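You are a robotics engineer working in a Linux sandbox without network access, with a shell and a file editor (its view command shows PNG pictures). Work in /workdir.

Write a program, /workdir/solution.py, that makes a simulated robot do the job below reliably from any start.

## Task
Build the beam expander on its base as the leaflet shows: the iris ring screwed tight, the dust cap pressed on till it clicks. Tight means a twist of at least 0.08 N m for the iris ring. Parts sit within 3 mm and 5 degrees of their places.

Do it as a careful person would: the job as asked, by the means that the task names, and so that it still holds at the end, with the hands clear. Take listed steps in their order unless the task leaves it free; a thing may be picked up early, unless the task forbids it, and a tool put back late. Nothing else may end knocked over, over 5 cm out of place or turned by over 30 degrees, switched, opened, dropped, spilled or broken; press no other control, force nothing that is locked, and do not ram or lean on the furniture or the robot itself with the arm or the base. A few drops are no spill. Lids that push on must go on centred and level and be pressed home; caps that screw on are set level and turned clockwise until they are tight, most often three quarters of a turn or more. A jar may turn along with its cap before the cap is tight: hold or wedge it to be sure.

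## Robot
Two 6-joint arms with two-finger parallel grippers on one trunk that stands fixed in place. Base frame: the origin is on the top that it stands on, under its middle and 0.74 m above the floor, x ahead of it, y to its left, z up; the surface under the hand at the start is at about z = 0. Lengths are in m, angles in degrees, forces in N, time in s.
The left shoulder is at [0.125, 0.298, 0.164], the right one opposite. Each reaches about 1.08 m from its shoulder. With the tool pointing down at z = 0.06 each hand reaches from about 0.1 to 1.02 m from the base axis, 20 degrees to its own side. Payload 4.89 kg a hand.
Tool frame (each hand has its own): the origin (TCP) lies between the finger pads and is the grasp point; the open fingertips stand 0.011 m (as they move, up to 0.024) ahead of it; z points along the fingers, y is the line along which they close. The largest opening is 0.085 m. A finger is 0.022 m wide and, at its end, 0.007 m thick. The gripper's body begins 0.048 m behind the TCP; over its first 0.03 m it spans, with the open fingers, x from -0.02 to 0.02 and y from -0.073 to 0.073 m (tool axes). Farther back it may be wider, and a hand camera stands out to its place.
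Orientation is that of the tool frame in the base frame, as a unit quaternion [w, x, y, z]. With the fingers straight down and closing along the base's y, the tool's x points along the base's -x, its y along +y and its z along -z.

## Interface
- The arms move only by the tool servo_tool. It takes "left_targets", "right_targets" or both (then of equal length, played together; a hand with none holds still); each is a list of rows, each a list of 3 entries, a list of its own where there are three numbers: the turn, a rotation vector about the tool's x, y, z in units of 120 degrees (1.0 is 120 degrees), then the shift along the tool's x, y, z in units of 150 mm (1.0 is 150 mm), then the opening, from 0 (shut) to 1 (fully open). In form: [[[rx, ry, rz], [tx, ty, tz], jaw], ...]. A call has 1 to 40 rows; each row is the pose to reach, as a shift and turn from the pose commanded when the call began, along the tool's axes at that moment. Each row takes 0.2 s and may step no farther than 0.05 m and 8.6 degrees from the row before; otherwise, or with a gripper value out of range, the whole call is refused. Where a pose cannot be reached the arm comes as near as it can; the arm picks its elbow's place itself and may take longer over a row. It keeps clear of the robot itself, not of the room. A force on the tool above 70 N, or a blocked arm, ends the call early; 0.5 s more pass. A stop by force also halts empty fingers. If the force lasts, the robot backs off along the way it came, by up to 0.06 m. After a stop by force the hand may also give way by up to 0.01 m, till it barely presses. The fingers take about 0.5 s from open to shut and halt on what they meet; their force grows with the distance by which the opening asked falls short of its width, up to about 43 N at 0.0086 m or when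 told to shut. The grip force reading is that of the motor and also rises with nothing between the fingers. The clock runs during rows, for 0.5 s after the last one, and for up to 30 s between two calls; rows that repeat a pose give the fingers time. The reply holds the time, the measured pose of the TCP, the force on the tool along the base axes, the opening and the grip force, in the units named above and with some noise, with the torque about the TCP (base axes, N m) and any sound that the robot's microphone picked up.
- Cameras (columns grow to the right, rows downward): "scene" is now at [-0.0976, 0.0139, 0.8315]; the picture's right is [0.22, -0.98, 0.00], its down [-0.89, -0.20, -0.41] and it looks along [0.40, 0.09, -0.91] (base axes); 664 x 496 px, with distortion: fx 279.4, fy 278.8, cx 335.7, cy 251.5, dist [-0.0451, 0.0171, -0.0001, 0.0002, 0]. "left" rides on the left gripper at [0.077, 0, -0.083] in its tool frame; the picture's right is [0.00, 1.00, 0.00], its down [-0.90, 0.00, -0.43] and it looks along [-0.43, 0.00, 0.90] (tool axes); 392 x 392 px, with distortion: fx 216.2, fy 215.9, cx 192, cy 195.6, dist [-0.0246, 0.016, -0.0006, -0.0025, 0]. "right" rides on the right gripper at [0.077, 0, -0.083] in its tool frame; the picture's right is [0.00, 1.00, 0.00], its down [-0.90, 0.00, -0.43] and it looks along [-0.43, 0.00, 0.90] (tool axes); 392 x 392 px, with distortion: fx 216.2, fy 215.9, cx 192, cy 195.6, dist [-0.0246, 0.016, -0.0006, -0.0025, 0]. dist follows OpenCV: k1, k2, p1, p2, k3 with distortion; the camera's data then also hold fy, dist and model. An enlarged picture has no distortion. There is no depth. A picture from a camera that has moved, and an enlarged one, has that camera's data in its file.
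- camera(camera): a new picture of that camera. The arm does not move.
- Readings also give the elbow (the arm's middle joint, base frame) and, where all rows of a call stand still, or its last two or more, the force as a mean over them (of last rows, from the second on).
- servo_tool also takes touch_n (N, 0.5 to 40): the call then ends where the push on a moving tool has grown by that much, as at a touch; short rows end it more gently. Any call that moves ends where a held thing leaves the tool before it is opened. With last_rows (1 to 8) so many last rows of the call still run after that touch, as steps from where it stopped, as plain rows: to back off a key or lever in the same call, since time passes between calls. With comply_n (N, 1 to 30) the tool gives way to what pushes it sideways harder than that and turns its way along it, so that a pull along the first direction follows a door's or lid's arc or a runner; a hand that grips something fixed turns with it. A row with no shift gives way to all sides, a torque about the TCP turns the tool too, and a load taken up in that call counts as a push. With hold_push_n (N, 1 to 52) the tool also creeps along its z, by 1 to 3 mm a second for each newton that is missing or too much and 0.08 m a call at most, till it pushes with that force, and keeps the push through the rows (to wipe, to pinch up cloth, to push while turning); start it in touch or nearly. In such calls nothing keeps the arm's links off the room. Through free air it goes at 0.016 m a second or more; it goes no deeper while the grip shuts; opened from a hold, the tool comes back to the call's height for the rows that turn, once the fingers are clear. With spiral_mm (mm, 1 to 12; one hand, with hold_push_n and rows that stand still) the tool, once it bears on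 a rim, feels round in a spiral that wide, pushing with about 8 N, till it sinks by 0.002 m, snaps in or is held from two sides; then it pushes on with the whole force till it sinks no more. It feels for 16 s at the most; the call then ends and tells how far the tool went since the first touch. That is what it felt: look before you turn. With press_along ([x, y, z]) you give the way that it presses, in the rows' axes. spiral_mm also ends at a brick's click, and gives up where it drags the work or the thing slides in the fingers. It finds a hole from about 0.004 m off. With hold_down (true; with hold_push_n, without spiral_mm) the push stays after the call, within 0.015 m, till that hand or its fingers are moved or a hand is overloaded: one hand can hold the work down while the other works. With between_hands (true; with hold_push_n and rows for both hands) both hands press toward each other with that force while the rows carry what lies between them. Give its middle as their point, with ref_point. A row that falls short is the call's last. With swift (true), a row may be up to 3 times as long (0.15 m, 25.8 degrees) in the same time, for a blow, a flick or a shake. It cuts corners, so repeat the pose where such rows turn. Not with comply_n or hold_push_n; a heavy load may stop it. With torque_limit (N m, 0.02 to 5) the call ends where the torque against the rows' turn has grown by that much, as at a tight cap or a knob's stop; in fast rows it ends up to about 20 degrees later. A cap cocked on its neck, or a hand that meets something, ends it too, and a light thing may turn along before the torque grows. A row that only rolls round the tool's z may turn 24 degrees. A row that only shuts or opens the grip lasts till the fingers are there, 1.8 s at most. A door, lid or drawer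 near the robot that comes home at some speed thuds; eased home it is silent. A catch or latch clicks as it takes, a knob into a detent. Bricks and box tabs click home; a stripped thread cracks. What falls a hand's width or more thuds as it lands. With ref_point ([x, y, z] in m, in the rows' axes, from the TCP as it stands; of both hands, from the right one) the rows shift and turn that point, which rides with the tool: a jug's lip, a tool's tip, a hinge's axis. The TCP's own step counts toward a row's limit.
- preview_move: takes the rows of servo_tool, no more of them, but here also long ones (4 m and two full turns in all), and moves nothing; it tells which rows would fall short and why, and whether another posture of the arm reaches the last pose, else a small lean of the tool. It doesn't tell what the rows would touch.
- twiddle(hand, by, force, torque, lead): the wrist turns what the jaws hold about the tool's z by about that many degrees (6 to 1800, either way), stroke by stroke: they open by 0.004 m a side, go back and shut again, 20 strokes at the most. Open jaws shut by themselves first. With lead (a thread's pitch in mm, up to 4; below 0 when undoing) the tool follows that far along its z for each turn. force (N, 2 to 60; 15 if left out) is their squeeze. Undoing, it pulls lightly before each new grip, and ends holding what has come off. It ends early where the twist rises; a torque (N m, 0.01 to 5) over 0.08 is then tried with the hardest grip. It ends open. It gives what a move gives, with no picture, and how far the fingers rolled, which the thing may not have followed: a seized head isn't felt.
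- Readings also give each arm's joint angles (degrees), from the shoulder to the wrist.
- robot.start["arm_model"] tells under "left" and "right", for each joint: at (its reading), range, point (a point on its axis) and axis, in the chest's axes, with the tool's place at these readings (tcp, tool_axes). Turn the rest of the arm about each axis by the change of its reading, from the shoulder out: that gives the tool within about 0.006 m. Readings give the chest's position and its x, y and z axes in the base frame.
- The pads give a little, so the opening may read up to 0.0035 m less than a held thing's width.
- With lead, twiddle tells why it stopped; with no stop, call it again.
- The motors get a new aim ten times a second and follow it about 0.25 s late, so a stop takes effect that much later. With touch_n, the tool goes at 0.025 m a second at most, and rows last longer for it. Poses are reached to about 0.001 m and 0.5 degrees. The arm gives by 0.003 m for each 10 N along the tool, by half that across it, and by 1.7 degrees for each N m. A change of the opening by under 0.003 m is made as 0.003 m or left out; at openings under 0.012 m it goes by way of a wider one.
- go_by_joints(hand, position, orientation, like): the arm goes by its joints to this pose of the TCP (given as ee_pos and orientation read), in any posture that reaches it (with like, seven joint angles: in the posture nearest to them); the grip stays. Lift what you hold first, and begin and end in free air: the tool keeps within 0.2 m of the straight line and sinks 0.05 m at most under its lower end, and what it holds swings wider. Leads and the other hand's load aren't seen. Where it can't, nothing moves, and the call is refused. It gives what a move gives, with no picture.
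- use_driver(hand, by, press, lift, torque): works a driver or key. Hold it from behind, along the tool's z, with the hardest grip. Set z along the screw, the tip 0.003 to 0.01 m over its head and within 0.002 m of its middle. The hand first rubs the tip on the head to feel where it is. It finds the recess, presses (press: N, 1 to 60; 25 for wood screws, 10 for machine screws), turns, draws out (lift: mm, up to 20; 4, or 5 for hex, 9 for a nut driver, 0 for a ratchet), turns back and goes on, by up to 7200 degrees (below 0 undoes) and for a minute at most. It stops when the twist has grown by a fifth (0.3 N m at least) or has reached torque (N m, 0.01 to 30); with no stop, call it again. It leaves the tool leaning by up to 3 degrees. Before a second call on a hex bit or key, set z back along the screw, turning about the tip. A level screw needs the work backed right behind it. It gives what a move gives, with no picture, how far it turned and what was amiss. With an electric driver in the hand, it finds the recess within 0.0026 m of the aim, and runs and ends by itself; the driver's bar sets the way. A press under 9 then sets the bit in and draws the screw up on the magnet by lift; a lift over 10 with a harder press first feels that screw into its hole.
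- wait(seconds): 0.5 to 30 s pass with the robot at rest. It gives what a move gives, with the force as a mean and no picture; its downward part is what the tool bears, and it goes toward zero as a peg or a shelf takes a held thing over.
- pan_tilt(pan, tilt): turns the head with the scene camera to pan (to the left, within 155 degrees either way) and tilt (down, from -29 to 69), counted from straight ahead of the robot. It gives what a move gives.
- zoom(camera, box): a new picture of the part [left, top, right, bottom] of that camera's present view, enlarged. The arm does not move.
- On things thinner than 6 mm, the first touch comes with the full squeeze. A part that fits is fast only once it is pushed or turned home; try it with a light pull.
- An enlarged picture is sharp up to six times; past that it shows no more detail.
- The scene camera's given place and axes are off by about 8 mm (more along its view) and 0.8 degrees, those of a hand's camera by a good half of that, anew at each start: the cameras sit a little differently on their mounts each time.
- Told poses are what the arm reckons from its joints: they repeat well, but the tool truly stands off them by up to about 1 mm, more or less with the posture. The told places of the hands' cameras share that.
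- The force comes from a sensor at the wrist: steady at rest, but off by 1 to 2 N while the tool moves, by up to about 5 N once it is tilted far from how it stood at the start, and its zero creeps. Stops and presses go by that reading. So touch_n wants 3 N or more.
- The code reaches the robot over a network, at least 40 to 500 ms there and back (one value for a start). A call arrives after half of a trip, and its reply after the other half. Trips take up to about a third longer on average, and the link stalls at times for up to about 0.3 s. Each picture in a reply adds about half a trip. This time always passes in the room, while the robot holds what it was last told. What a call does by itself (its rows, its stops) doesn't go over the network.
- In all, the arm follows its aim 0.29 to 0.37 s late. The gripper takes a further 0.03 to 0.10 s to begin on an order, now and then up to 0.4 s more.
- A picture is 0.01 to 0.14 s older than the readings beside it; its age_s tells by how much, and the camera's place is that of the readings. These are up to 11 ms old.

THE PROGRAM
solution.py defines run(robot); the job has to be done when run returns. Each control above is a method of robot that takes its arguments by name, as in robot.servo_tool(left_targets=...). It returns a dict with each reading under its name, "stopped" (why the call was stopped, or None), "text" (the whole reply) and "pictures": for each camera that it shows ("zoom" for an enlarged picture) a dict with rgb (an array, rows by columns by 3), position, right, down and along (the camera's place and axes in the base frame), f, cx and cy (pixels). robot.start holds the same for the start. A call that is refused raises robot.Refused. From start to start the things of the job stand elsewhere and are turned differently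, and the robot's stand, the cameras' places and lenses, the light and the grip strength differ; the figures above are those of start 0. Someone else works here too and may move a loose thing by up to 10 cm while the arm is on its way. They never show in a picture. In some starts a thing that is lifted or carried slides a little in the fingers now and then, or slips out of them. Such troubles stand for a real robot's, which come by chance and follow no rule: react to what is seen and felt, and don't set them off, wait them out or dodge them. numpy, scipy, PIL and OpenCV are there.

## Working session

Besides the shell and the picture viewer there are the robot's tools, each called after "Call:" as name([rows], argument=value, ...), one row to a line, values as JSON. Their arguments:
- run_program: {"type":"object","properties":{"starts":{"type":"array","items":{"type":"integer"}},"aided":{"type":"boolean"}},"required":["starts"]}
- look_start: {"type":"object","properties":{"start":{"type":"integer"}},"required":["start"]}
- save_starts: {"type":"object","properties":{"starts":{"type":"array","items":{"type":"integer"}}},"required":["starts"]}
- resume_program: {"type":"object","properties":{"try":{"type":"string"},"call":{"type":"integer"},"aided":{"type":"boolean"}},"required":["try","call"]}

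Start 0 reads:
t: 0.0
left_ee_pos: [0.4225, 0.461, 0.3005]
left_orientation: [0.0, 0.0, 1.0, 0.001]
left_wrist_force: [0.0, 0.0, 0.0]
left_moment: [0.0, 0.0, 0.0]
left_width: 0.0851
left_gripper_force: 0.0
left_joint angles: [-28.0, -21.0, 0.0, 113.7, 92.7, 90.0, -28.0]
left_elbow: [-0.0709, 0.3419, 0.561]
right_ee_pos: [0.4741, -0.0002, 0.2506]
right_orientation: [0.0, 0.0, 1.0, 0.0]
right_wrist_force: [0.0, 0.0, 0.0]
right_moment: [0.0, 0.0, 0.0]
right_width: 0.0851
right_gripper_force: 0.2
right_joint angles: [32.2, 12.5, 0.0, 90.2, 102.7, 90.0, 32.3]
right_elbow: [0.1341, -0.3651, 0.5789]
chest position: [0.0001, 0.0001, 0.1639]
chest axes: [[1.0, 0.0, 0.0], [0.0, 1.0, 0.0], [0.0, 0.0, 1.0]]
head pan, tilt: [12.6, 65.9]
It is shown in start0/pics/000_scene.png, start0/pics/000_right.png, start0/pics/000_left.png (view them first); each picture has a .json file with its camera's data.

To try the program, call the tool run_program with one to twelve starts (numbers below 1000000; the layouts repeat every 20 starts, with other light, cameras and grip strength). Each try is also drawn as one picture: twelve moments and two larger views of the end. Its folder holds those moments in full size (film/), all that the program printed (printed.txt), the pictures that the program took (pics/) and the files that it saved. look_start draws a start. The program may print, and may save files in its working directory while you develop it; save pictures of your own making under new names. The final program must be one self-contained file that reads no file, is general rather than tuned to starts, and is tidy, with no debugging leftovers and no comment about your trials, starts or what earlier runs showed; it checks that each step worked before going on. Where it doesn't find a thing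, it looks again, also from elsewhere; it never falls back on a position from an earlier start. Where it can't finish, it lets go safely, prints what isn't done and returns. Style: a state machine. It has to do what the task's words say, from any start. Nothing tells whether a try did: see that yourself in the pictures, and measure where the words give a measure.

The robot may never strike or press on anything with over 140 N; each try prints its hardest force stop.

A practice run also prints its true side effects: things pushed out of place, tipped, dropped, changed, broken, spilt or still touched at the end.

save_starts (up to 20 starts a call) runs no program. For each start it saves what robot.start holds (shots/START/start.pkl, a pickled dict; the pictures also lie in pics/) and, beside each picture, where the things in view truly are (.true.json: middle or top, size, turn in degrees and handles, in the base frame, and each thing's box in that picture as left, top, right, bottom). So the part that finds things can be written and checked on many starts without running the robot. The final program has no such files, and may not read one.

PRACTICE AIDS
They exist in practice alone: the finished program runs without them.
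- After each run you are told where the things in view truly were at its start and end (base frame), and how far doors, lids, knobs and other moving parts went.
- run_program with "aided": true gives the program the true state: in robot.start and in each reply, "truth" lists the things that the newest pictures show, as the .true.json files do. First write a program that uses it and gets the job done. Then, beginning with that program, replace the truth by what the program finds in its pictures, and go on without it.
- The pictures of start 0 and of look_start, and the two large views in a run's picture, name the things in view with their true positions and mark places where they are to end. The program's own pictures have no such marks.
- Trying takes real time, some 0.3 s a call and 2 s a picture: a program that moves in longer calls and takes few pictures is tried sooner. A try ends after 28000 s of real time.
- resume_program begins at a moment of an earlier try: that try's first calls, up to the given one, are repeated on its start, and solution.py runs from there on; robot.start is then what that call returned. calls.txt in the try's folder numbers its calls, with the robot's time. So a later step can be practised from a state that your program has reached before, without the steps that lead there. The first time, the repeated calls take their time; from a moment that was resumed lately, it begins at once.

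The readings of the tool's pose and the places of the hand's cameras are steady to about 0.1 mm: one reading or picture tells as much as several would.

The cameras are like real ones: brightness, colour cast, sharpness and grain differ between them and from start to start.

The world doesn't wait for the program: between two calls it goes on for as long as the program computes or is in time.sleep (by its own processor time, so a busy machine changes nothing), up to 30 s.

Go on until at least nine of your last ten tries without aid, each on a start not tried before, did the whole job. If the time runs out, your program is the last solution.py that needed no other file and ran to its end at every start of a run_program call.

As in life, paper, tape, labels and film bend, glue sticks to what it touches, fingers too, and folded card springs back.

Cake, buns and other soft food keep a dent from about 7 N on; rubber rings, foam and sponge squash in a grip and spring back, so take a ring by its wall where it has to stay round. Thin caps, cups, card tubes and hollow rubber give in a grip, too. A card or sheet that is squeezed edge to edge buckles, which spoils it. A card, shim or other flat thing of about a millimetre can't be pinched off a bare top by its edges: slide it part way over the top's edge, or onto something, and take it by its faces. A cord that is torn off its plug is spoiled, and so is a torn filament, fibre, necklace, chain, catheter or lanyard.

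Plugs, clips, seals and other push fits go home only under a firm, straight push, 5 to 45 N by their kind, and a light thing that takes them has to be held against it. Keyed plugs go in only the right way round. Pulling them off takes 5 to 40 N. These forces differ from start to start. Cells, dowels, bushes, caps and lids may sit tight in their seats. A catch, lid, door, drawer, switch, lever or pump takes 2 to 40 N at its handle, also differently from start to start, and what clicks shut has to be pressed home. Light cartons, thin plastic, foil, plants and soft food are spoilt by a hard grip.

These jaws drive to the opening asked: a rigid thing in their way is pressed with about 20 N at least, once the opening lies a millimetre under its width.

```bash
cd /workdir; ls -laR . | head -50; cat start0/pics/*.json; nproc; free -g; python3 -c "import cv2, scipy, numpy; print(cv2.__version__, scipy.__version__, numpy.__version__)"
```

```text
.:
total 16
drwxr-xr-x  4 agent agent 4096 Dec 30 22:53 .
drwxr-xr-x 22 root  root  4096 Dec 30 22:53 ..
drwxr-xr-x  2 agent agent 4096 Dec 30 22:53 pics
drwxr-xr-x  3 agent agent 4096 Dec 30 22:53 start0

./pics:
total 8
drwxr-xr-x 2 agent agent 4096 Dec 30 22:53 .
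drwxr-xr-x 4 agent agent 4096 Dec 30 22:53 ..

./start0:
total 12
drwxr-xr-x 3 agent agent 4096 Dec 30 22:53 .
drwxr-xr-x 4 agent agent 4096 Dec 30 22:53 ..
drwxr-xr-x 2 agent agent 4096 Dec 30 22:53 pics

./start0/pics:
total 884
drwxr-xr-x 2 agent agent   4096 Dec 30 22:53 .
drwxr-xr-x 3 agent agent   4096 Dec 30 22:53 ..
-rw-r--r-- 1 agent agent    275 Jan  1  1970 000_left.json
-rw-r--r-- 1 agent agent 235221 Jan  1  1970 000_left.png
-rw-r--r-- 1 agent agent    274 Jan  1  1970 000_right.json
-rw-r--r-- 1 agent agent 233741 Jan  1  1970 000_right.png
-rw-r--r-- 1 agent agent    277 Jan  1  1970 000_scene.json
-rw-r--r-- 1 agent agent 408914 Jan  1  1970 000_scene.png
{"position": [0.3449, 0.4616, 0.3831], "right": [-0.0007, 1.0, -0.0001], "down": [0.9021, 0.0007, 0.4316], "along": [0.4316, 0.0002, -0.9021], "f": 216.2, "cx": 192.0, "cy": 195.6, "fy": 215.9, "dist": [-0.0246, 0.016, -0.0006, -0.0025, 0], "model": "radial", "age_s": 0.026}{"position": [0.3961, -0.0, 0.3331], "right": [-0.0007, 1.0, -0.0015], "down": [0.9022, 0.0012, 0.4313], "along": [0.4313, -0.0011, -0.9022], "f": 216.2, "cx": 192.0, "cy": 195.6, "fy": 215.9, "dist": [-0.0246, 0.016, -0.0006, -0.0025, 0], "model": "radial", "age_s": 0.029}{"position": [-0.0976, 0.0139, 0.8315], "right": [0.2176, -0.976, 0.0], "down": [-0.8909, -0.1987, -0.4084], "along": [0.3986, 0.0889, -0.9128], "f": 279.4, "cx": 335.7, "cy": 251.5, "fy": 278.8, "dist": [-0.0451, 0.0171, -0.0001, 0.0002, 0], "model": "radial", "age_s": 0.033}2
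               total        used        free      shared  buff/cache   available
Mem:               3           0           3           0           0           3
Swap:              0           0           0
4.12.0 1.16.1 2.3.5
```

View /workdir/start0/pics/000_scene.png

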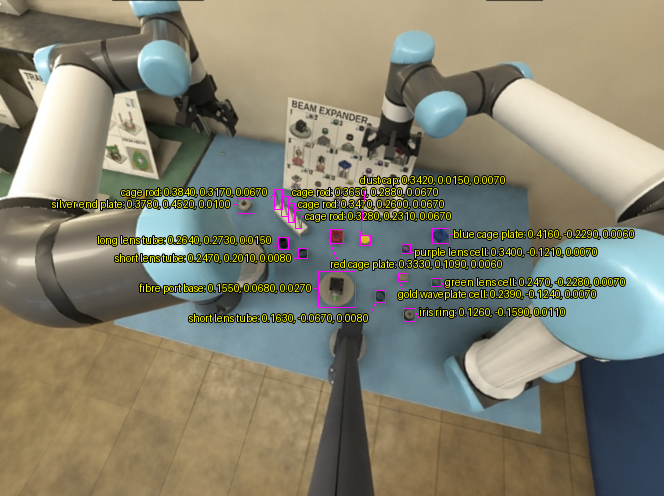

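View /workdir/start0/pics/000_right.png

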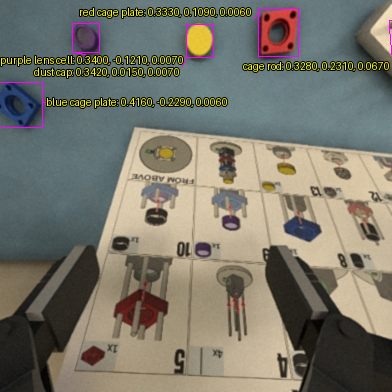

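View /workdir/start0/pics/000_left.png

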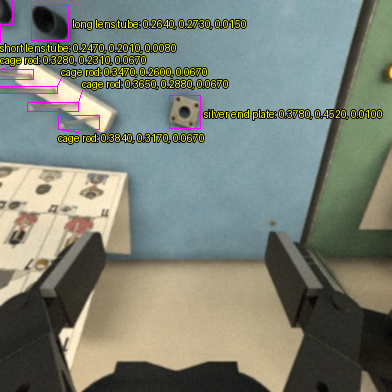

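Call:
save_starts(starts=[0,1,2,3,4,5,6,7,8,9,10,11,12,13,14,15,16,17,18,19])

```text
shots/0: start.pkl, pics/000_scene.true.json, pics/000_right.true.json, pics/000_left.true.json
shots/1: start.pkl, pics/000_scene.true.json, pics/000_right.true.json, pics/000_left.true.json
shots/2: start.pkl, pics/000_scene.true.json, pics/000_right.true.json, pics/000_left.true.json
shots/3: start.pkl, pics/000_scene.true.json, pics/000_right.true.json, pics/000_left.true.json
shots/4: start.pkl, pics/000_scene.true.json, pics/000_right.true.json, pics/000_left.true.json
shots/5: start.pkl, pics/000_scene.true.json, pics/000_right.true.json, pics/000_left.true.json
shots/6: start.pkl, pics/000_scene.true.json, pics/000_right.true.json, pics/000_left.true.json
shots/7: start.pkl, pics/000_scene.true.json, pics/000_right.true.json, pics/000_left.true.json
shots/8: start.pkl, pics/000_scene.true.json, pics/000_right.true.json, pics/000_left.true.json
shots/9: start.pkl, pics/000_scene.true.json, pics/000_right.true.json, pics/000_left.true.json
shots/10: start.pkl, pics/000_scene.true.json, pics/000_right.true.json, pics/000_left.true.json
shots/11: start.pkl, pics/000_scene.true.json, pics/000_right.true.json, pics/000_left.true.json
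shots/12: start.pkl, pics/000_scene.true.json, pics/000_right.true.json, pics/000_left.true.json
shots/13: start.pkl, pics/000_scene.true.json, pics/000_right.true.json, pics/000_left.true.json
shots/14: start.pkl, pics/000_scene.true.json, pics/000_right.true.json, pics/000_left.true.json
shots/15: start.pkl, pics/000_scene.true.json, pics/000_right.true.json, pics/000_left.true.json
shots/16: start.pkl, pics/000_scene.true.json, pics/000_right.true.json, pics/000_left.true.json
shots/17: start.pkl, pics/000_scene.true.json, pics/000_right.true.json, pics/000_left.true.json
shots/18: start.pkl, pics/000_scene.true.json, pics/000_right.true.json, pics/000_left.true.json
shots/19: start.pkl, pics/000_scene.true.json, pics/000_right.true.json, pics/000_left.true.json
```

```bash
cd /workdir; ls -R shots | head -40; cat shots/0/pics/*scene*.true.json 2>/dev/null | head -150
```

```text
shots:
0
1
10
11
12
13
14
15
16
17
18
19
2
3
4
5
6
7
8
9

shots/0:
pics
start.pkl

shots/0/pics:
000_left.json
000_left.png
000_left.true.json
000_right.json
000_right.png
000_right.true.json
000_scene.json
000_scene.png
000_scene.true.json

shots/1:
pics
start.pkl
{"time_s": 0.0, "things": [{"name": "fibre port base", "centre": [0.155, 0.068, 0.027], "size": [0.11, 0.11, 0.054], "yaw": -172.0, "tilt": 0, "foot_top_z": [0.0, 0.054], "box": [318, 271, 355, 307]}, {"name": "cage rod", "centre": [0.384, 0.317, 0.067], "size": [0.006, 0.006, 0.125], "yaw": -123.0, "tilt": 0, "foot_top_z": [0.004, 0.129], "box": [274, 189, 282, 209]}, {"name": "cage rod", "centre": [0.365, 0.288, 0.067], "size": [0.006, 0.006, 0.125], "yaw": -123.0, "tilt": 0, "foot_top_z": [0.004, 0.129], "box": [281, 196, 288, 216]}, {"name": "cage rod", "centre": [0.347, 0.26, 0.067], "size": [0.006, 0.006, 0.125], "yaw": -123.0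, "tilt": 0, "foot_top_z": [0.004, 0.129], "box": [288, 203, 294, 222]}, {"name": "cage rod", "centre": [0.328, 0.231, 0.067], "size": [0.006, 0.006, 0.125], "yaw": -123.0, "tilt": 0, "foot_top_z": [0.004, 0.129], "box": [295, 210, 301, 228]}, {"name": "green lens cell", "centre": [0.247, -0.228, 0.007], "size": [0.025, 0.025, 0.014], "yaw": -37.0, "tilt": 0, "foot_top_z": [0.0, 0.014], "box": [431, 278, 441, 286]}, {"name": "short lens tube", "centre": [0.247, 0.201, 0.008], "size": [0.03, 0.03, 0.015], "yaw": 76.0, "tilt": 0, "foot_top_z": [0.0, 0.015], "box": [298, 248, 307, 258]}, {"name": "red cage plate", "centre": [0.333, 0.109, 0.006], "size": [0.041, 0.041, 0.013], "yaw": 96.0, "tilt": 0, "foot_top_z": [0.0, 0.013], "box": [330, 229, 343, 243]}, {"name": "gold waveplate cell", "centre": [0.239, -0.124, 0.007], "size": [0.025, 0.025, 0.014], "yaw": -30.0, "tilt": 0, "foot_top_z": [0.0, 0.014], "box": [398, 273, 407, 281]}, {"name": "long lens tube", "centre": [0.264, 0.273, 0.015], "size": [0.03, 0.03, 0.03], "yaw": -9.0, "tilt": 0, "foot_top_z": [0.0, 0.03], "box": [278, 237, 288, 249]}, {"name": "blue cage plate", "centre": [0.416, -0.229, 0.006], "size": [0.041, 0.041, 0.013], "yaw": 46.0, "tilt": 0, "foot_top_z": [0.0, 0.013], "box": [432, 228, 449, 243]}, {"name": "purple lens cell", "centre": [0.34, -0.121, 0.007], "size": [0.025, 0.025, 0.014], "yaw": 94.0, "tilt": 0, "foot_top_z": [0.0, 0.014], "box": [401, 244, 410, 253]}, {"name": "short lens tube", "centre": [0.163, -0.067, 0.008], "size": [0.03, 0.03, 0.015], "yaw": -81.0, "tilt": 0, "foot_top_z": [0.0, 0.015], "box": [375, 290, 385, 302]}, {"name": "silver end plate", "centre": [0.378, 0.452, 0.01], "size": [0.041, 0.041, 0.02], "yaw": 163.0, "tilt": 0, "foot_top_z": [0.0, 0.02], "box": [237, 198, 253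, 213]}, {"name": "iris ring", "centre": [0.126, -0.159, 0.011], "size": [0.034, 0.034, 0.021], "yaw": -82.0, "tilt": 0, "foot_top_z": [0.0, 0.021], "box": [403, 308, 415, 321]}, {"name": "dust cap", "centre": [0.342, 0.015, 0.007], "size": [0.032, 0.032, 0.013], "yaw": -131.0, "tilt": 0, "foot_top_z": [0.0, 0.013], "box": [360, 235, 370, 245]}]}
```

```bash
cd /workdir; python3 -c "
import pickle, json
d=pickle.load(open('shots/0/start.pkl','rb'))
for k,v in d.items():
    if k=='pictures':
        for c,p in v.items(): print(c,{a:(b if a!='rgb' else b.shape) for a,b in p.items()})
    else: print(k,':',v)
"
python3 -c "
import json
for s in range(20):
    t=json.load(open(f'/workdir/shots/{s}/pics/000_scene.true.json'))
    print('--',s, json.load(open(f'/workdir/shots/{s}/pics/000_scene.json')))
    for o in t['things']: print('   ',o['name'],o['centre'],o['size'],o['yaw'],o['tilt'],{k:v for k,v in o.items() if k not in ('name','centre','size','yaw','tilt','foot_top_z','box')})
" | head -150
```

```text
stopped : None
text : t: 0.0
left_ee_pos: [0.4225, 0.461, 0.3005]
left_orientation: [0.0, 0.0, 1.0, 0.001]
left_wrist_force: [0.0, 0.0, 0.0]
left_moment: [0.0, 0.0, 0.0]
left_width: 0.0851
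left_gripper_force: 0.0
left_joint angles: [-28.0, -21.0, 0.0, 113.7, 92.7, 90.0, -28.0]
left_elbow: [-0.0709, 0.3419, 0.561]
right_ee_pos: [0.4741, -0.0002, 0.2506]
right_orientation: [0.0, 0.0, 1.0, 0.0]
right_wrist_force: [0.0, 0.0, 0.0]
right_moment: [0.0, 0.0, 0.0]
right_width: 0.0851
right_gripper_force: 0.2
right_joint angles: [32.2, 12.5, 0.0, 90.2, 102.7, 90.0, 32.3]
right_elbow: [0.1341, -0.3651, 0.5789]
chest position: [0.0001, 0.0001, 0.1639]
chest axes: [[1.0, 0.0, 0.0], [0.0, 1.0, 0.0], [0.0, 0.0, 1.0]]
head pan, tilt: [12.6, 65.9]
t : 0.0
left_ee_pos : [0.4225, 0.461, 0.3005]
left_orientation : [0.0, 0.0, 1.0, 0.001]
left_wrist_force : [0.0, 0.0, 0.0]
left_moment : [0.0, 0.0, 0.0]
left_width : 0.0851
left_gripper_force : 0.0
left_joint angles : [-28.0, -21.0, 0.0, 113.7, 92.7, 90.0, -28.0]
left_elbow : [-0.0709, 0.3419, 0.561]
right_ee_pos : [0.4741, -0.0002, 0.2506]
right_orientation : [0.0, 0.0, 1.0, 0.0]
right_wrist_force : [0.0, 0.0, 0.0]
right_moment : [0.0, 0.0, 0.0]
right_width : 0.0851
right_gripper_force : 0.2
right_joint angles : [32.2, 12.5, 0.0, 90.2, 102.7, 90.0, 32.3]
right_elbow : [0.1341, -0.3651, 0.5789]
chest position : [0.0001, 0.0001, 0.1639]
chest axes : [[1.0, 0.0, 0.0], [0.0, 1.0, 0.0], [0.0, 0.0, 1.0]]
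head pan, tilt : [12.6, 65.9]
scene {'position': array([-0.0976,  0.0139,  0.8315]), 'right': array([ 0.2176, -0.976 ,  0.    ]), 'down': array([-0.8909, -0.1987, -0.4084]), 'along': array([ 0.3986,  0.0889, -0.9128]), 'f': 279.4, 'cx': 335.7, 'cy': 251.5, 'fy': 278.8, 'dist': array([-0.0451,  0.0171, -0.0001,  0.0002,  0.    ]), 'model': 'radial', 'age_s': 0.033, 'rgb': (496, 664, 3)}
right {'position': array([ 0.3961, -0.    ,  0.3331]), 'right': array([-7.0e-04,  1.0e+00, -1.5e-03]), 'down': array([0.9022, 0.0012, 0.4313]), 'along': array([ 0.4313, -0.0011, -0.9022]), 'f': 216.2, 'cx': 192.0, 'cy': 195.6, 'fy': 215.9, 'dist': array([-0.0246,  0.016 , -0.0006, -0.0025,  0.    ]), 'model': 'radial', 'age_s': 0.029, 'rgb': (392, 392, 3)}
left {'position': array([0.3449, 0.4616, 0.3831]), 'right': array([-7.e-04,  1.e+00, -1.e-04]), 'down': array([9.021e-01, 7.000e-04, 4.316e-01]), 'along': array([ 4.316e-01,  2.000e-04, -9.021e-01]), 'f': 216.2, 'cx': 192.0, 'cy': 195.6, 'fy': 215.9, 'dist': array([-0.0246,  0.016 , -0.0006, -0.0025,  0.    ]), 'model': 'radial', 'age_s': 0.026, 'rgb': (392, 392, 3)}
arm_model : {'left': {'at': [-27.98, -21.03, 0.0, 113.7, 92.72, 90.05, -27.99], 'range': [[-170.0, 170.0], [-95.0, 112.0], [0.0, 0.0], [2.0, 164.0], [-66.0, 273.0], [-170.0, 170.0], [-175.0, 175.0]], 'point': [[0.06, 0.42, 0.0], [0.1247, 0.2981, 0.0], [0.1247, 0.2981, 0.0], [-0.0714, 0.3423, 0.3967], [0.2744, 0.526, 0.3785], [0.334, 0.4138, 0.3785], [0.4223, 0.4609, 0.2786]], 'axis': [[0.0, 0.0, -1.0], [-0.4692, 0.8831, 0.0], [0.0, 0.0, 0.0], [-0.4692, 0.8831, 0.0], [0.4692, -0.8831, 0.0], [0.8831, 0.4692, 0.0009], [-0.0004, -0.0012, 1.0]], 'slides': [False, False, False, False, False, False, False], 'tcp': [0.4224, 0.461, 0.1365], 'tool_axes': [[-1.0, 0.0001, -0.0004], [0.0001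, 1.0, 0.0012], [0.0004, 0.0012, -1.0]]}, 'right': {'at': [32.25, 12.49, 0.0, 90.22, 102.7, 90.02, 32.27], 'range': [[-170.0, 170.0], [-95.0, 112.0], [0.0, 0.0], [2.0, 164.0], [-66.0, 273.0], [-170.0, 170.0], [-175.0, 175.0]], 'point': [[0.06, -0.42, 0.0], [-0.0136, -0.3033, 0.0], [-0.0136, -0.3033, 0.0], [0.134, -0.365, 0.415], [0.4574, -0.161, 0.3287], [0.3896, -0.0536, 0.3287], [0.4742, -0.0003, 0.2287]], 'axis': [[0.0, 0.0, 1.0], [-0.5336, 0.8458, 0.0], [0.0, 0.0, 0.0], [-0.5336, 0.8458, 0.0], [0.5336, -0.8458, 0.0], [-0.8458, -0.5336, 0.0002], [0.0, -0.0004, -1.0]], 'slides': [False, False, False, False, False, False, False], 'tcp': [0.4742, -0.0003, 0.0867], 'tool_axes': [[-1.0, 0.0005, 0.0], [0.0005, 1.0, -0.0004], [0.0, -0.0004, -1.0]]}}
-- 0 {'position': [-0.0976, 0.0139, 0.8315], 'right': [0.2176, -0.976, 0.0], 'down': [-0.8909, -0.1987, -0.4084], 'along': [0.3986, 0.0889, -0.9128], 'f': 279.4, 'cx': 335.7, 'cy': 251.5, 'fy': 278.8, 'dist': [-0.0451, 0.0171, -0.0001, 0.0002, 0], 'model': 'radial', 'age_s': 0.033}
    fibre port base [0.155, 0.068, 0.027] [0.11, 0.11, 0.054] -172.0 0 {}
    cage rod [0.384, 0.317, 0.067] [0.006, 0.006, 0.125] -123.0 0 {}
    cage rod [0.365, 0.288, 0.067] [0.006, 0.006, 0.125] -123.0 0 {}
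    cage rod [0.347, 0.26, 0.067] [0.006, 0.006, 0.125] -123.0 0 {}
    cage rod [0.328, 0.231, 0.067] [0.006, 0.006, 0.125] -123.0 0 {}
    green lens cell [0.247, -0.228, 0.007] [0.025, 0.025, 0.014] -37.0 0 {}
    short lens tube [0.247, 0.201, 0.008] [0.03, 0.03, 0.015] 76.0 0 {}
    red cage plate [0.333, 0.109, 0.006] [0.041, 0.041, 0.013] 96.0 0 {}
    gold waveplate cell [0.239, -0.124, 0.007] [0.025, 0.025, 0.014] -30.0 0 {}
    long lens tube [0.264, 0.273, 0.015] [0.03, 0.03, 0.03] -9.0 0 {}
    blue cage plate [0.416, -0.229, 0.006] [0.041, 0.041, 0.013] 46.0 0 {}
    purple lens cell [0.34, -0.121, 0.007] [0.025, 0.025, 0.014] 94.0 0 {}
    short lens tube [0.163, -0.067, 0.008] [0.03, 0.03, 0.015] -81.0 0 {}
    silver end plate [0.378, 0.452, 0.01] [0.041, 0.041, 0.02] 163.0 0 {}
    iris ring [0.126, -0.159, 0.011] [0.034, 0.034, 0.021] -82.0 0 {}
    dust cap [0.342, 0.015, 0.007] [0.032, 0.032, 0.013] -131.0 0 {}
-- 1 {'position': [-0.0985, -0.0134, 0.8307], 'right': [-0.2124, -0.9772, 0.0], 'down': [-0.8966, 0.1949, -0.3976], 'along': [0.3885, -0.0844, -0.9176], 'f': 271.5, 'cx': 335.7, 'cy': 251.5, 'fy': 270.9, 'dist': [-0.0451, 0.0171, -0.0001, 0.0002, 0], 'model': 'radial', 'age_s': 0.048}
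    fibre port base [0.183, 0.041, 0.027] [0.11, 0.11, 0.054] 24.0 0 {}
    cage rod [0.356, 0.291, 0.067] [0.006, 0.006, 0.125] -99.0 0 {}
    cage rod [0.351, 0.257, 0.067] [0.006, 0.006, 0.125] -99.0 0 {}
    cage rod [0.345, 0.224, 0.067] [0.006, 0.006, 0.125] -99.0 0 {}
    cage rod [0.34, 0.19, 0.067] [0.006, 0.006, 0.125] -99.0 0 {}
    green lens cell [0.12, -0.107, 0.007] [0.025, 0.025, 0.014] -17.0 0 {}
    short lens tube [0.384, 0.102, 0.008] [0.03, 0.03, 0.015] -152.0 0 {}
    red cage plate [0.244, 0.218, 0.006] [0.041, 0.041, 0.013] 65.0 0 {}
    gold waveplate cell [0.145, -0.245, 0.007] [0.025, 0.025, 0.014] 112.0 0 {}
    long lens tube [0.241, -0.396, 0.015] [0.03, 0.03, 0.03] 12.0 0 {}
    blue cage plate [0.332, -0.002, 0.006] [0.041, 0.041, 0.013] 162.0 0 {}
    purple lens cell [0.313, -0.168, 0.007] [0.025, 0.025, 0.014] -54.0 0 {}
    short lens tube [0.338, -0.081, 0.008] [0.03, 0.03, 0.015] 101.0 0 {}
    silver end plate [0.17, 0.236, 0.01] [0.041, 0.041, 0.02] 78.0 0 {}
    iris ring [0.44, -0.123, 0.011] [0.034, 0.034, 0.021] 101.0 0 {}
    dust cap [0.19, -0.133, 0.007] [0.032, 0.032, 0.013] -92.0 0 {}
-- 2 {'position': [-0.0897, -0.0074, 0.8374], 'right': [-0.1055, -0.9944, 0.0], 'down': [-0.8688, 0.0922, -0.4865], 'along': [0.4838, -0.0513, -0.8737], 'f': 285.9, 'cx': 335.7, 'cy': 251.5, 'fy': 285.3, 'dist': [-0.0451, 0.0171, -0.0001, 0.0002, 0], 'model': 'radial', 'age_s': 0.013}
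    fibre port base [0.416, -0.145, 0.027] [0.11, 0.11, 0.054] 81.0 0 {}
    cage rod [0.386, 0.218, 0.067] [0.006, 0.006, 0.125] -65.0 0 {}
    cage rod [0.4, 0.187, 0.067] [0.006, 0.006, 0.125] -65.0 0 {}
    cage rod [0.414, 0.156, 0.067] [0.006, 0.006, 0.125] -65.0 0 {}
    cage rod [0.428, 0.126, 0.067] [0.006, 0.006, 0.125] -65.0 0 {}
    green lens cell [0.36, 0.008, 0.007] [0.025, 0.025, 0.014] 97.0 0 {}
    short lens tube [0.256, -0.176, 0.008] [0.03, 0.03, 0.015] -11.0 0 {}
    red cage plate [0.228, -0.074, 0.006] [0.041, 0.041, 0.013] -95.0 0 {}
    gold waveplate cell [0.288, 0.102, 0.007] [0.025, 0.025, 0.014] 81.0 0 {}
    long lens tube [0.367, -0.287, 0.015] [0.03, 0.03, 0.03] 83.0 0 {}
    blue cage plate [0.289, -0.403, 0.006] [0.041, 0.041, 0.013] 145.0 0 {}
    purple lens cell [0.205, 0.015, 0.007] [0.025, 0.025, 0.014] 155.0 0 {}
    short lens tube [0.145, -0.015, 0.008] [0.03, 0.03, 0.015] -59.0 0 {}
    silver end plate [0.265, 0.211, 0.01] [0.041, 0.041, 0.02] 42.0 0 {}
    iris ring [0.264, -0.278, 0.011] [0.034, 0.034, 0.021] -22.0 0 {}
    dust cap [0.292, -0.045, 0.007] [0.032, 0.032, 0.013] 166.0 0 {}
-- 3 {'position': [-0.0959, -0.0005, 0.8316], 'right': [-0.0076, -1.0, 0.0], 'down': [-0.9117, 0.007, -0.4108], 'along': [0.4108, -0.0031, -0.9117], 'f': 325.0, 'cx': 335.7, 'cy': 251.5, 'fy': 324.3, 'dist': [-0.0451, 0.0171, -0.0001, 0.0002, 0], 'model': 'radial', 'age_s': 0.023}
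    fibre port base [0.277, -0.005, 0.027] [0.11, 0.11, 0.054] 106.0 0 {}
    cage rod [0.373, 0.2, 0.067] [0.006, 0.006, 0.125] -102.0 0 {}
    cage rod [0.365, 0.167, 0.067] [0.006, 0.006, 0.125] -102.0 0 {}
    cage rod [0.358, 0.133, 0.067] [0.006, 0.006, 0.125] -102.0 0 {}
    cage rod [0.351, 0.1, 0.067] [0.006, 0.006, 0.125] -102.0 0 {}
    green lens cell [0.169, 0.078, 0.007] [0.025, 0.025, 0.014] 119.0 0 {}
    short lens tube [0.248, 0.233, 0.008] [0.03, 0.03, 0.015] -56.0 0 {}
    red cage plate [0.204, 0.139, 0.006] [0.041, 0.041, 0.013] -7.0 0 {}
    gold waveplate cell [0.161, -0.072, 0.007] [0.025, 0.025, 0.014] -58.0 0 {}
    long lens tube [0.402, -0.082, 0.015] [0.03, 0.03, 0.03] -102.0 0 {}
    blue cage plate [0.27, -0.318, 0.006] [0.041, 0.041, 0.013] -37.0 0 {}
    purple lens cell [0.189, -0.242, 0.007] [0.025, 0.025, 0.014] -55.0 0 {}
    short lens tube [0.139, -0.122, 0.008] [0.03, 0.03, 0.015] 84.0 0 {}
    silver end plate [0.393, 0.001, 0.01] [0.041, 0.041, 0.02] -148.0 0 {}
    iris ring [0.347, -0.162, 0.011] [0.034, 0.034, 0.021] 109.0 0 {}
    dust cap [0.292, -0.166, 0.007] [0.032, 0.032, 0.013] -177.0 0 {}
-- 4 {'position': [-0.1012, -0.0023, 0.8278], 'right': [-0.0402, -0.9992, 0.0], 'down': [-0.9349, 0.0376, -0.353], 'along': [0.3527, -0.0142, -0.9356], 'f': 271.5, 'cx': 335.7, 'cy': 251.5, 'fy': 270.9, 'dist': [-0.0451, 0.0171, -0.0001, 0.0002, 0], 'model': 'radial', 'age_s': 0.015}
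    fibre port base [0.294, -0.025, 0.027] [0.11, 0.11, 0.054] -80.0 0 {}
    cage rod [0.278, 0.218, 0.067] [0.006, 0.006, 0.125] -97.0 0 {}
    cage rod [0.273, 0.185, 0.067] [0.006, 0.006, 0.125] -97.0 0 {}
    cage rod [0.269, 0.151, 0.067] [0.006, 0.006, 0.125] -97.0 0 {}
    cage rod [0.265, 0.117, 0.067] [0.006, 0.006, 0.125] -97.0 0 {}
    green lens cell [0.178, -0.356, 0.007] [0.025, 0.025, 0.014] 44.0 0 {}
    short lens tube [0.104, 0.187, 0.008] [0.03, 0.03, 0.015] -8.0 0 {}
    red cage plate [0.166, 0.062, 0.006] [0.041, 0.041, 0.013] 61.0 0 {}
    gold waveplate cell [0.138, -0.209, 0.007] [0.025, 0.025, 0.014] 54.0 0 {}
    long lens tube [0.222, -0.184, 0.015] [0.03, 0.03, 0.03] 11.0 0 {}
    blue cage plate [0.288, -0.179, 0.006] [0.041, 0.041, 0.013] 3.0 0 {}
    purple lens cell [0.338, 0.107, 0.007] [0.025, 0.025, 0.014] -66.0 0 {}
    short lens tube [0.06, 0.102, 0.008] [0.03, 0.03, 0.015] -24.0 0 {}
    silver end plate [0.321, 0.303, 0.01] [0.041, 0.041, 0.02] -133.0 0 {}
    iris ring [0.11, -0.081, 0.011] [0.034, 0.034, 0.021] 168.0 0 {}
    dust cap [0.08, -0.14, 0.007] [0.032, 0.032, 0.013] 177.0 0 {}
-- 5 {'position': [-0.0949, 0.0065, 0.8327], 'right': [0.1, -0.995, 0.0], 'down': [-0.9001, -0.0904, -0.4262], 'along': [0.4241, 0.0426, -0.9046], 'f': 353.2, 'cx': 335.7, 'cy': 251.5, 'fy': 352.5, 'dist': [-0.0451, 0.0171, -0.0001, 0.0002, 0], 'model': 'radial', 'age_s': 0.108}
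    fibre port base [0.338, -0.043, 0.027] [0.11, 0.11, 0.054] -87.0 0 {}
    cage rod [0.387, 0.212, 0.067] [0.006, 0.006, 0.125] -119.0 0 {}
    cage rod [0.371, 0.182, 0.067] [0.006, 0.006, 0.125] -119.0 0 {}
    cage rod [0.355, 0.152, 0.067] [0.006, 0.006, 0.125] -119.0 0 {}
    cage rod [0.338, 0.123, 0.067] [0.006, 0.006, 0.125] -119.0 0 {}
    green lens cell [0.265, -0.3, 0.007] [0.025, 0.025, 0.014] 10.0 0 {}
    short lens tube [0.158, 0.236, 0.008] [0.03, 0.03, 0.015] 18.0 0 {}
    red cage plate [0.312, 0.353, 0.006] [0.041, 0.041, 0.013] 162.0 0 {}
    gold waveplate cell [0.151, -0.108, 0.007] [0.025, 0.025, 0.014] -114.0 0 {}
    long lens tube [0.489, -0.349, 0.015] [0.03, 0.03, 0.03] 8.0 0 {}
    blue cage plate [0.288, -0.201, 0.006] [0.041, 0.041, 0.013] -120.0 0 {}
    purple lens cell [0.233, -0.076, 0.007] [0.025, 0.025, 0.014] -30.0 0 {}
    short lens tube [0.392, -0.239, 0.008] [0.03, 0.03, 0.015] 33.0 0 {}
    silver end plate [0.167, 0.15, 0.01] [0.041, 0.041, 0.02] 114.0 0 {}
    iris ring [0.431, -0.147, 0.011] [0.034, 0.034, 0.021] 147.0 0 {}
    dust cap [0.437, 0.037, 0.007] [0.032, 0.032, 0.013] 73.0 0 {}
-- 6 {'position': [-0.0981, -0.0052, 0.8301], 'right': [-0.0838, -0.9965, 0.0], 'down': [-0.9182, 0.0772, -0.3885], 'along': [0.3871, -0.0326, -0.9215], 'f': 326.0, 'cx': 335.7, 'cy': 251.5, 'fy': 325.4, 'dist': [-0.0451, 0.0171, -0.0001, 0.0002, 0], 'model': 'radial', 'age_s': 0.038}
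    fibre port base [0.357, -0.059, 0.027] [0.11, 0.11, 0.054] -164.0 0 {}
    cage rod [0.272, 0.25, 0.067] [0.006, 0.006, 0.125] -75.0 0 {}
    cage rod [0.281, 0.217, 0.067] [0.006, 0.006, 0.125] -75.0 0 {}
    cage rod [0.29, 0.184, 0.067] [0.006, 0.006, 0.125] -75.0 0 {}
    cage rod [0.299, 0.151, 0.067] [0.006, 0.006, 0.125] -75.0 0 {}
    short lens tube [0.095, 0.219, 0.008] [0.03, 0.03, 0.015] 137.0 0 {}
    red cage plate [0.161, -0.103, 0.006] [0.041, 0.041, 0.013] 55.0 0 {}
    gold waveplate cell [0.279, -0.372, 0.007] [0.025, 0.025, 0.014] 162.0 0 {}
    long lens tube [0.343, -0.374, 0.015] [0.03, 0.03, 0.03] -153.0 0 {}
    blue cage plate [0.177, -0.031, 0.006] [0.041, 0.041, 0.013] 15.0 0 {}
    purple lens cell [0.285, -0.242, 0.007] [0.025, 0.025, 0.014] -13.0 0 {}
    short lens tube [0.073, -0.07, 0.008] [0.03, 0.03, 0.015] -76.0 0 {}
    silver end plate [0.463, 0.249, 0.01] [0.041, 0.041, 0.02] -131.0 0 {}
    iris ring [0.33, -0.294, 0.011] [0.034, 0.034, 0.021] -15.0 0 {}
    dust cap [0.239, -0.139, 0.007] [0.032, 0.032, 0.013] 81.0 0 {}
    expander leaflet [0.555, -0.061, 0.133] [0.42, 0.193, 0.265] -87.0 0 {}
-- 7 {'position': [-0.0919, -0.0002, 0.835], 'right': [-0.0031, -1.0, 0.0], 'down': [-0.8895, 0.0028, -0.4568], 'along': [0.4568, -0.0014, -0.8896], 'f': 292.7, 'cx': 335.7, 'cy': 251.5, 'fy': 292.1, 'dist': [-0.0451, 0.0171, -0.0001, 0.0002, 0], 'model': 'radial', 'age_s': 0.027}
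    fibre port base [0.161, -0.045, 0.027] [0.11, 0.11, 0.054] -104.0 0 {}
    cage rod [0.3, 0.145, 0.067] [0.006, 0.006, 0.125] -82.0 0 {}
    cage rod [0.305, 0.112, 0.067] [0.006, 0.006, 0.125] -82.0 0 {}
    cage rod [0.31, 0.078, 0.067] [0.006, 0.006, 0.125] -82.0 0 {}
    cage rod [0.315, 0.044, 0.067] [0.006, 0.006, 0.125] -82.0 0 {}
    green lens cell [0.307, -0.253, 0.007] [0.025, 0.025, 0.014] 35.0 0 {}
    short lens tube [0.431, 0.234, 0.008] [0.03, 0.03, 0.015] -103.0 0 {}
    red cage plate [0.111, 0.146, 0.006] [0.041, 0.041, 0.013] 96.0 0 {}
    long lens tube [0.381, -0.243, 0.015] [0.03, 0.03, 0.03] 5.0 0 {}
    blue cage plate [0.449, -0.339, 0.006] [0.041, 0.041, 0.013] 28.0 0 {}
    purple lens cell [0.265, -0.136, 0.007] [0.025, 0.025, 0.014] -110.0 0 {}
    short lens tube [0.309, -0.063, 0.008] [0.03, 0.03, 0.015] -67.0 0 {}
    silver end plate [0.253, 0.35, 0.01] [0.041, 0.041, 0.02] 100.0 0 {}
    iris ring [0.179, -0.269, 0.011] [0.034, 0.034, 0.021] -122.0 0 {}
    dust cap [0.387, 0.009, 0.007] [0.032, 0.032, 0.013] -17.0 0 {}
    expander leaflet [0.537, -0.067, 0.133] [0.42, 0.193, 0.265] -89.0 0 {}
-- 8 {'position': [-0.0941, 0.0151, 0.8345], 'right': [0.2245, -0.9745, 0.0], 'down': [-0.8702, -0.2005, -0.4501], 'along': [0.4386, 0.1011, -0.893], 'f': 299.8, 'cx': 335.7, 'cy': 251.5, 'fy': 299.2, 'dist': [-0.0451, 0.0171, -0.0001, 0.0002, 0], 'model': 'radial', 'age_s': 0.022}
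    fibre port base [0.305, 0.08, 0.027] [0.11, 0.11, 0.054] -90.0 0 {}
    cage rod [0.377, 0.346, 0.067] [0.006, 0.006, 0.125] -61.0 0 {}
    cage rod [0.393, 0.316, 0.067] [0.006, 0.006, 0.125] -61.0 0 {}
    cage rod [0.409, 0.286, 0.067] [0.006, 0.006, 0.125] -61.0 0 {}
    cage rod [0.426, 0.256, 0.067] [0.006, 0.006, 0.125] -61.0 0 {}
    green lens cell [0.229, -0.019, 0.007] [0.025, 0.025, 0.014] -114.0 0 {}
    short lens tube [0.173, 0.237, 0.008] [0.03, 0.03, 0.015] 173.0 0 {}
    red cage plate [0.378, 0.451, 0.006] [0.041, 0.041, 0.013] -113.0 0 {}
    gold waveplate cell [0.321, -0.067, 0.007] [0.025, 0.025, 0.014] -157.0 0 {}
    long lens tube [0.415, 0.062, 0.015] [0.03, 0.03, 0.03] -141.0 0 {}
    blue cage plate [0.398, -0.048, 0.006] [0.041, 0.041, 0.013] -156.0 0 {}
    purple lens cell [0.285, 0.174, 0.007] [0.025, 0.025, 0.014] -155.0 0 {}
    short lens tube [0.255, -0.164, 0.008] [0.03, 0.03, 0.015] -110.0 0 {}Traceback (most recent call last):
  File "<string>", line 5, in <module>
    print('--',s, json.load(open(f'/workdir/shots/{s}/pics/000_scene.json')))
    ~~~~~^^^^^^^^^^^^^^^^^^^^^^^^^^^^^^^^^^^^^^^^^^^^^^^^^^^^^^^^^^^^^^^^^^^^
BrokenPipeError: [Errno 32] Broken pipe
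```

```bash
cd /workdir; python3 -c "
import pickle, numpy as np
from PIL import Image
ims=[]
for s in range(20):
    d=pickle.load(open(f'shots/{s}/start.pkl','rb'))
    ims.append(d['pictures']['scene']['rgb'])
    print(s, ims[-1].shape, d['pictures']['right']['rgb'].shape)
for k in range(5):
    W=np.zeros((2*496,2*664,3),np.uint8)
    for i in range(4):
        im=ims[4*k+i]
        W[(i//2)*496:(i//2)*496+im.shape[0],(i%2)*664:(i%2)*664+im.shape[1]]=im[:496,:664]
    Image.fromarray(W).save(f'pics/m{k}.png')
"
```

```text
0 (496, 664, 3) (392, 392, 3)
1 (496, 664, 3) (392, 392, 3)
2 (496, 664, 3) (392, 392, 3)
3 (496, 664, 3) (392, 392, 3)
4 (496, 664, 3) (392, 392, 3)
5 (496, 664, 3) (392, 392, 3)
6 (496, 664, 3) (392, 392, 3)
7 (496, 664, 3) (392, 392, 3)
8 (496, 664, 3) (392, 392, 3)
9 (496, 664, 3) (392, 392, 3)
10 (496, 664, 3) (392, 392, 3)
11 (496, 664, 3) (392, 392, 3)
12 (496, 664, 3) (392, 392, 3)
13 (496, 664, 3) (392, 392, 3)
14 (496, 664, 3) (392, 392, 3)
15 (496, 664, 3) (392, 392, 3)
16 (496, 664, 3) (392, 392, 3)
17 (496, 664, 3) (392, 392, 3)
18 (496, 664, 3) (392, 392, 3)
19 (496, 664, 3) (392, 392, 3)
```

View /workdir/pics/m0.png

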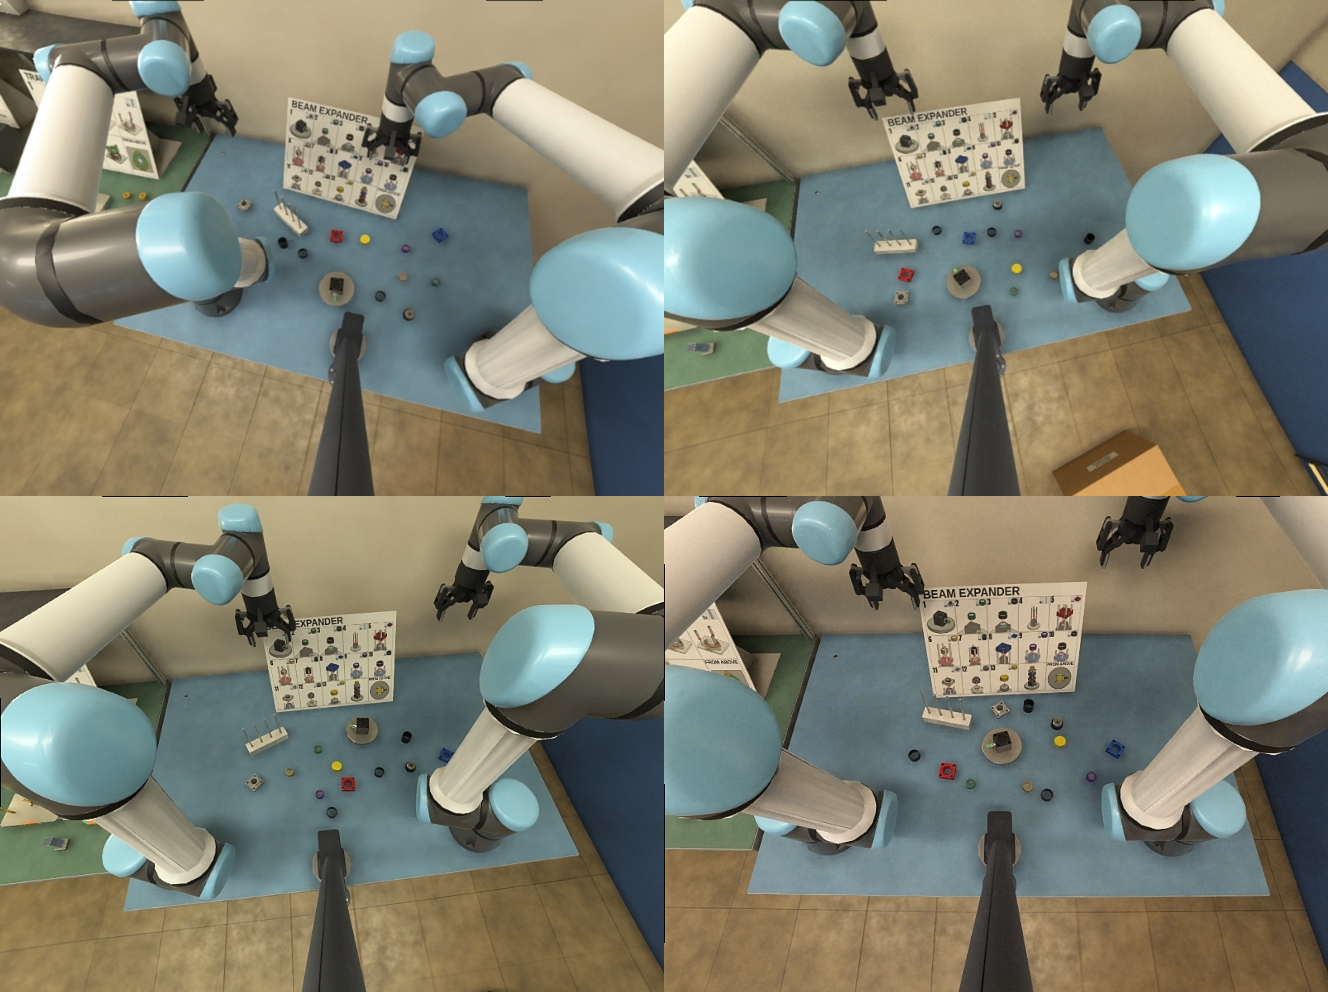

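View /workdir/pics/m1.png

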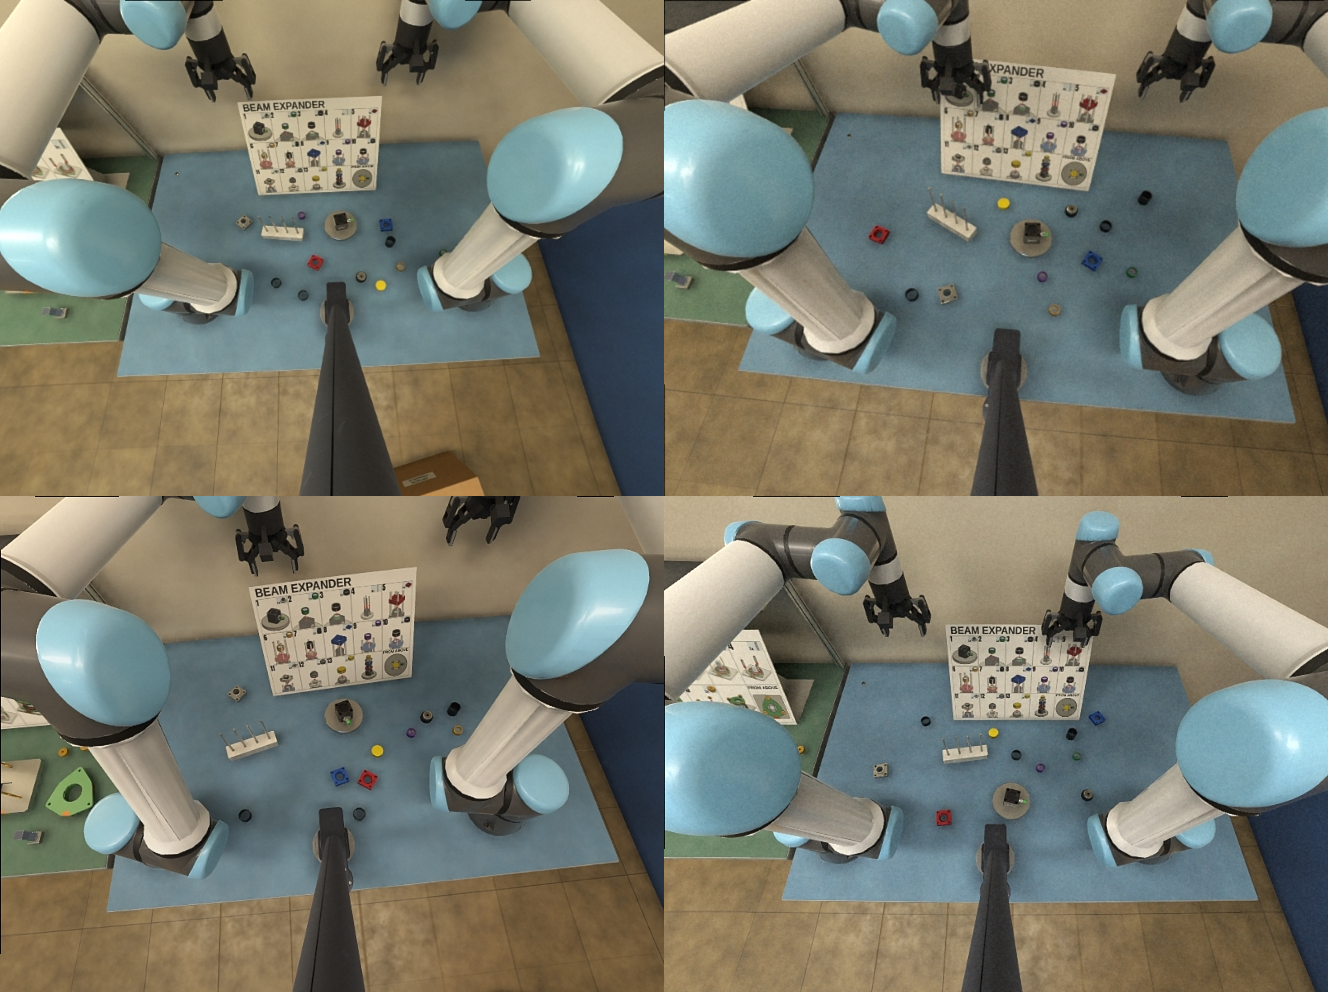

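```bash
cd /workdir; cat > solution.py <<'EOF'
import numpy as np
def run(robot):
    print([m for m in dir(robot) if not m.startswith('_')])
    r=robot.zoom(camera='scene', box=[250,80,430,205])
    print(r['text']); p=r['pictures']['zoom']; print({k:(v if k!='rgb' else v.shape) for k,v in p.items()})
    for b in ([250,80,340,150],[335,80,425,150],[255,135,345,205],[335,135,425,205],[290,200,410,290],[240,190,330,300]):
        r=robot.zoom(camera='scene', box=b)
        p=r['pictures']['zoom']; print({k:(v if k!='rgb' else v.shape) for k,v in p.items()})
    print(r.keys())
    print(r.get('truth'))
EOF
```

```text
(no output)
```

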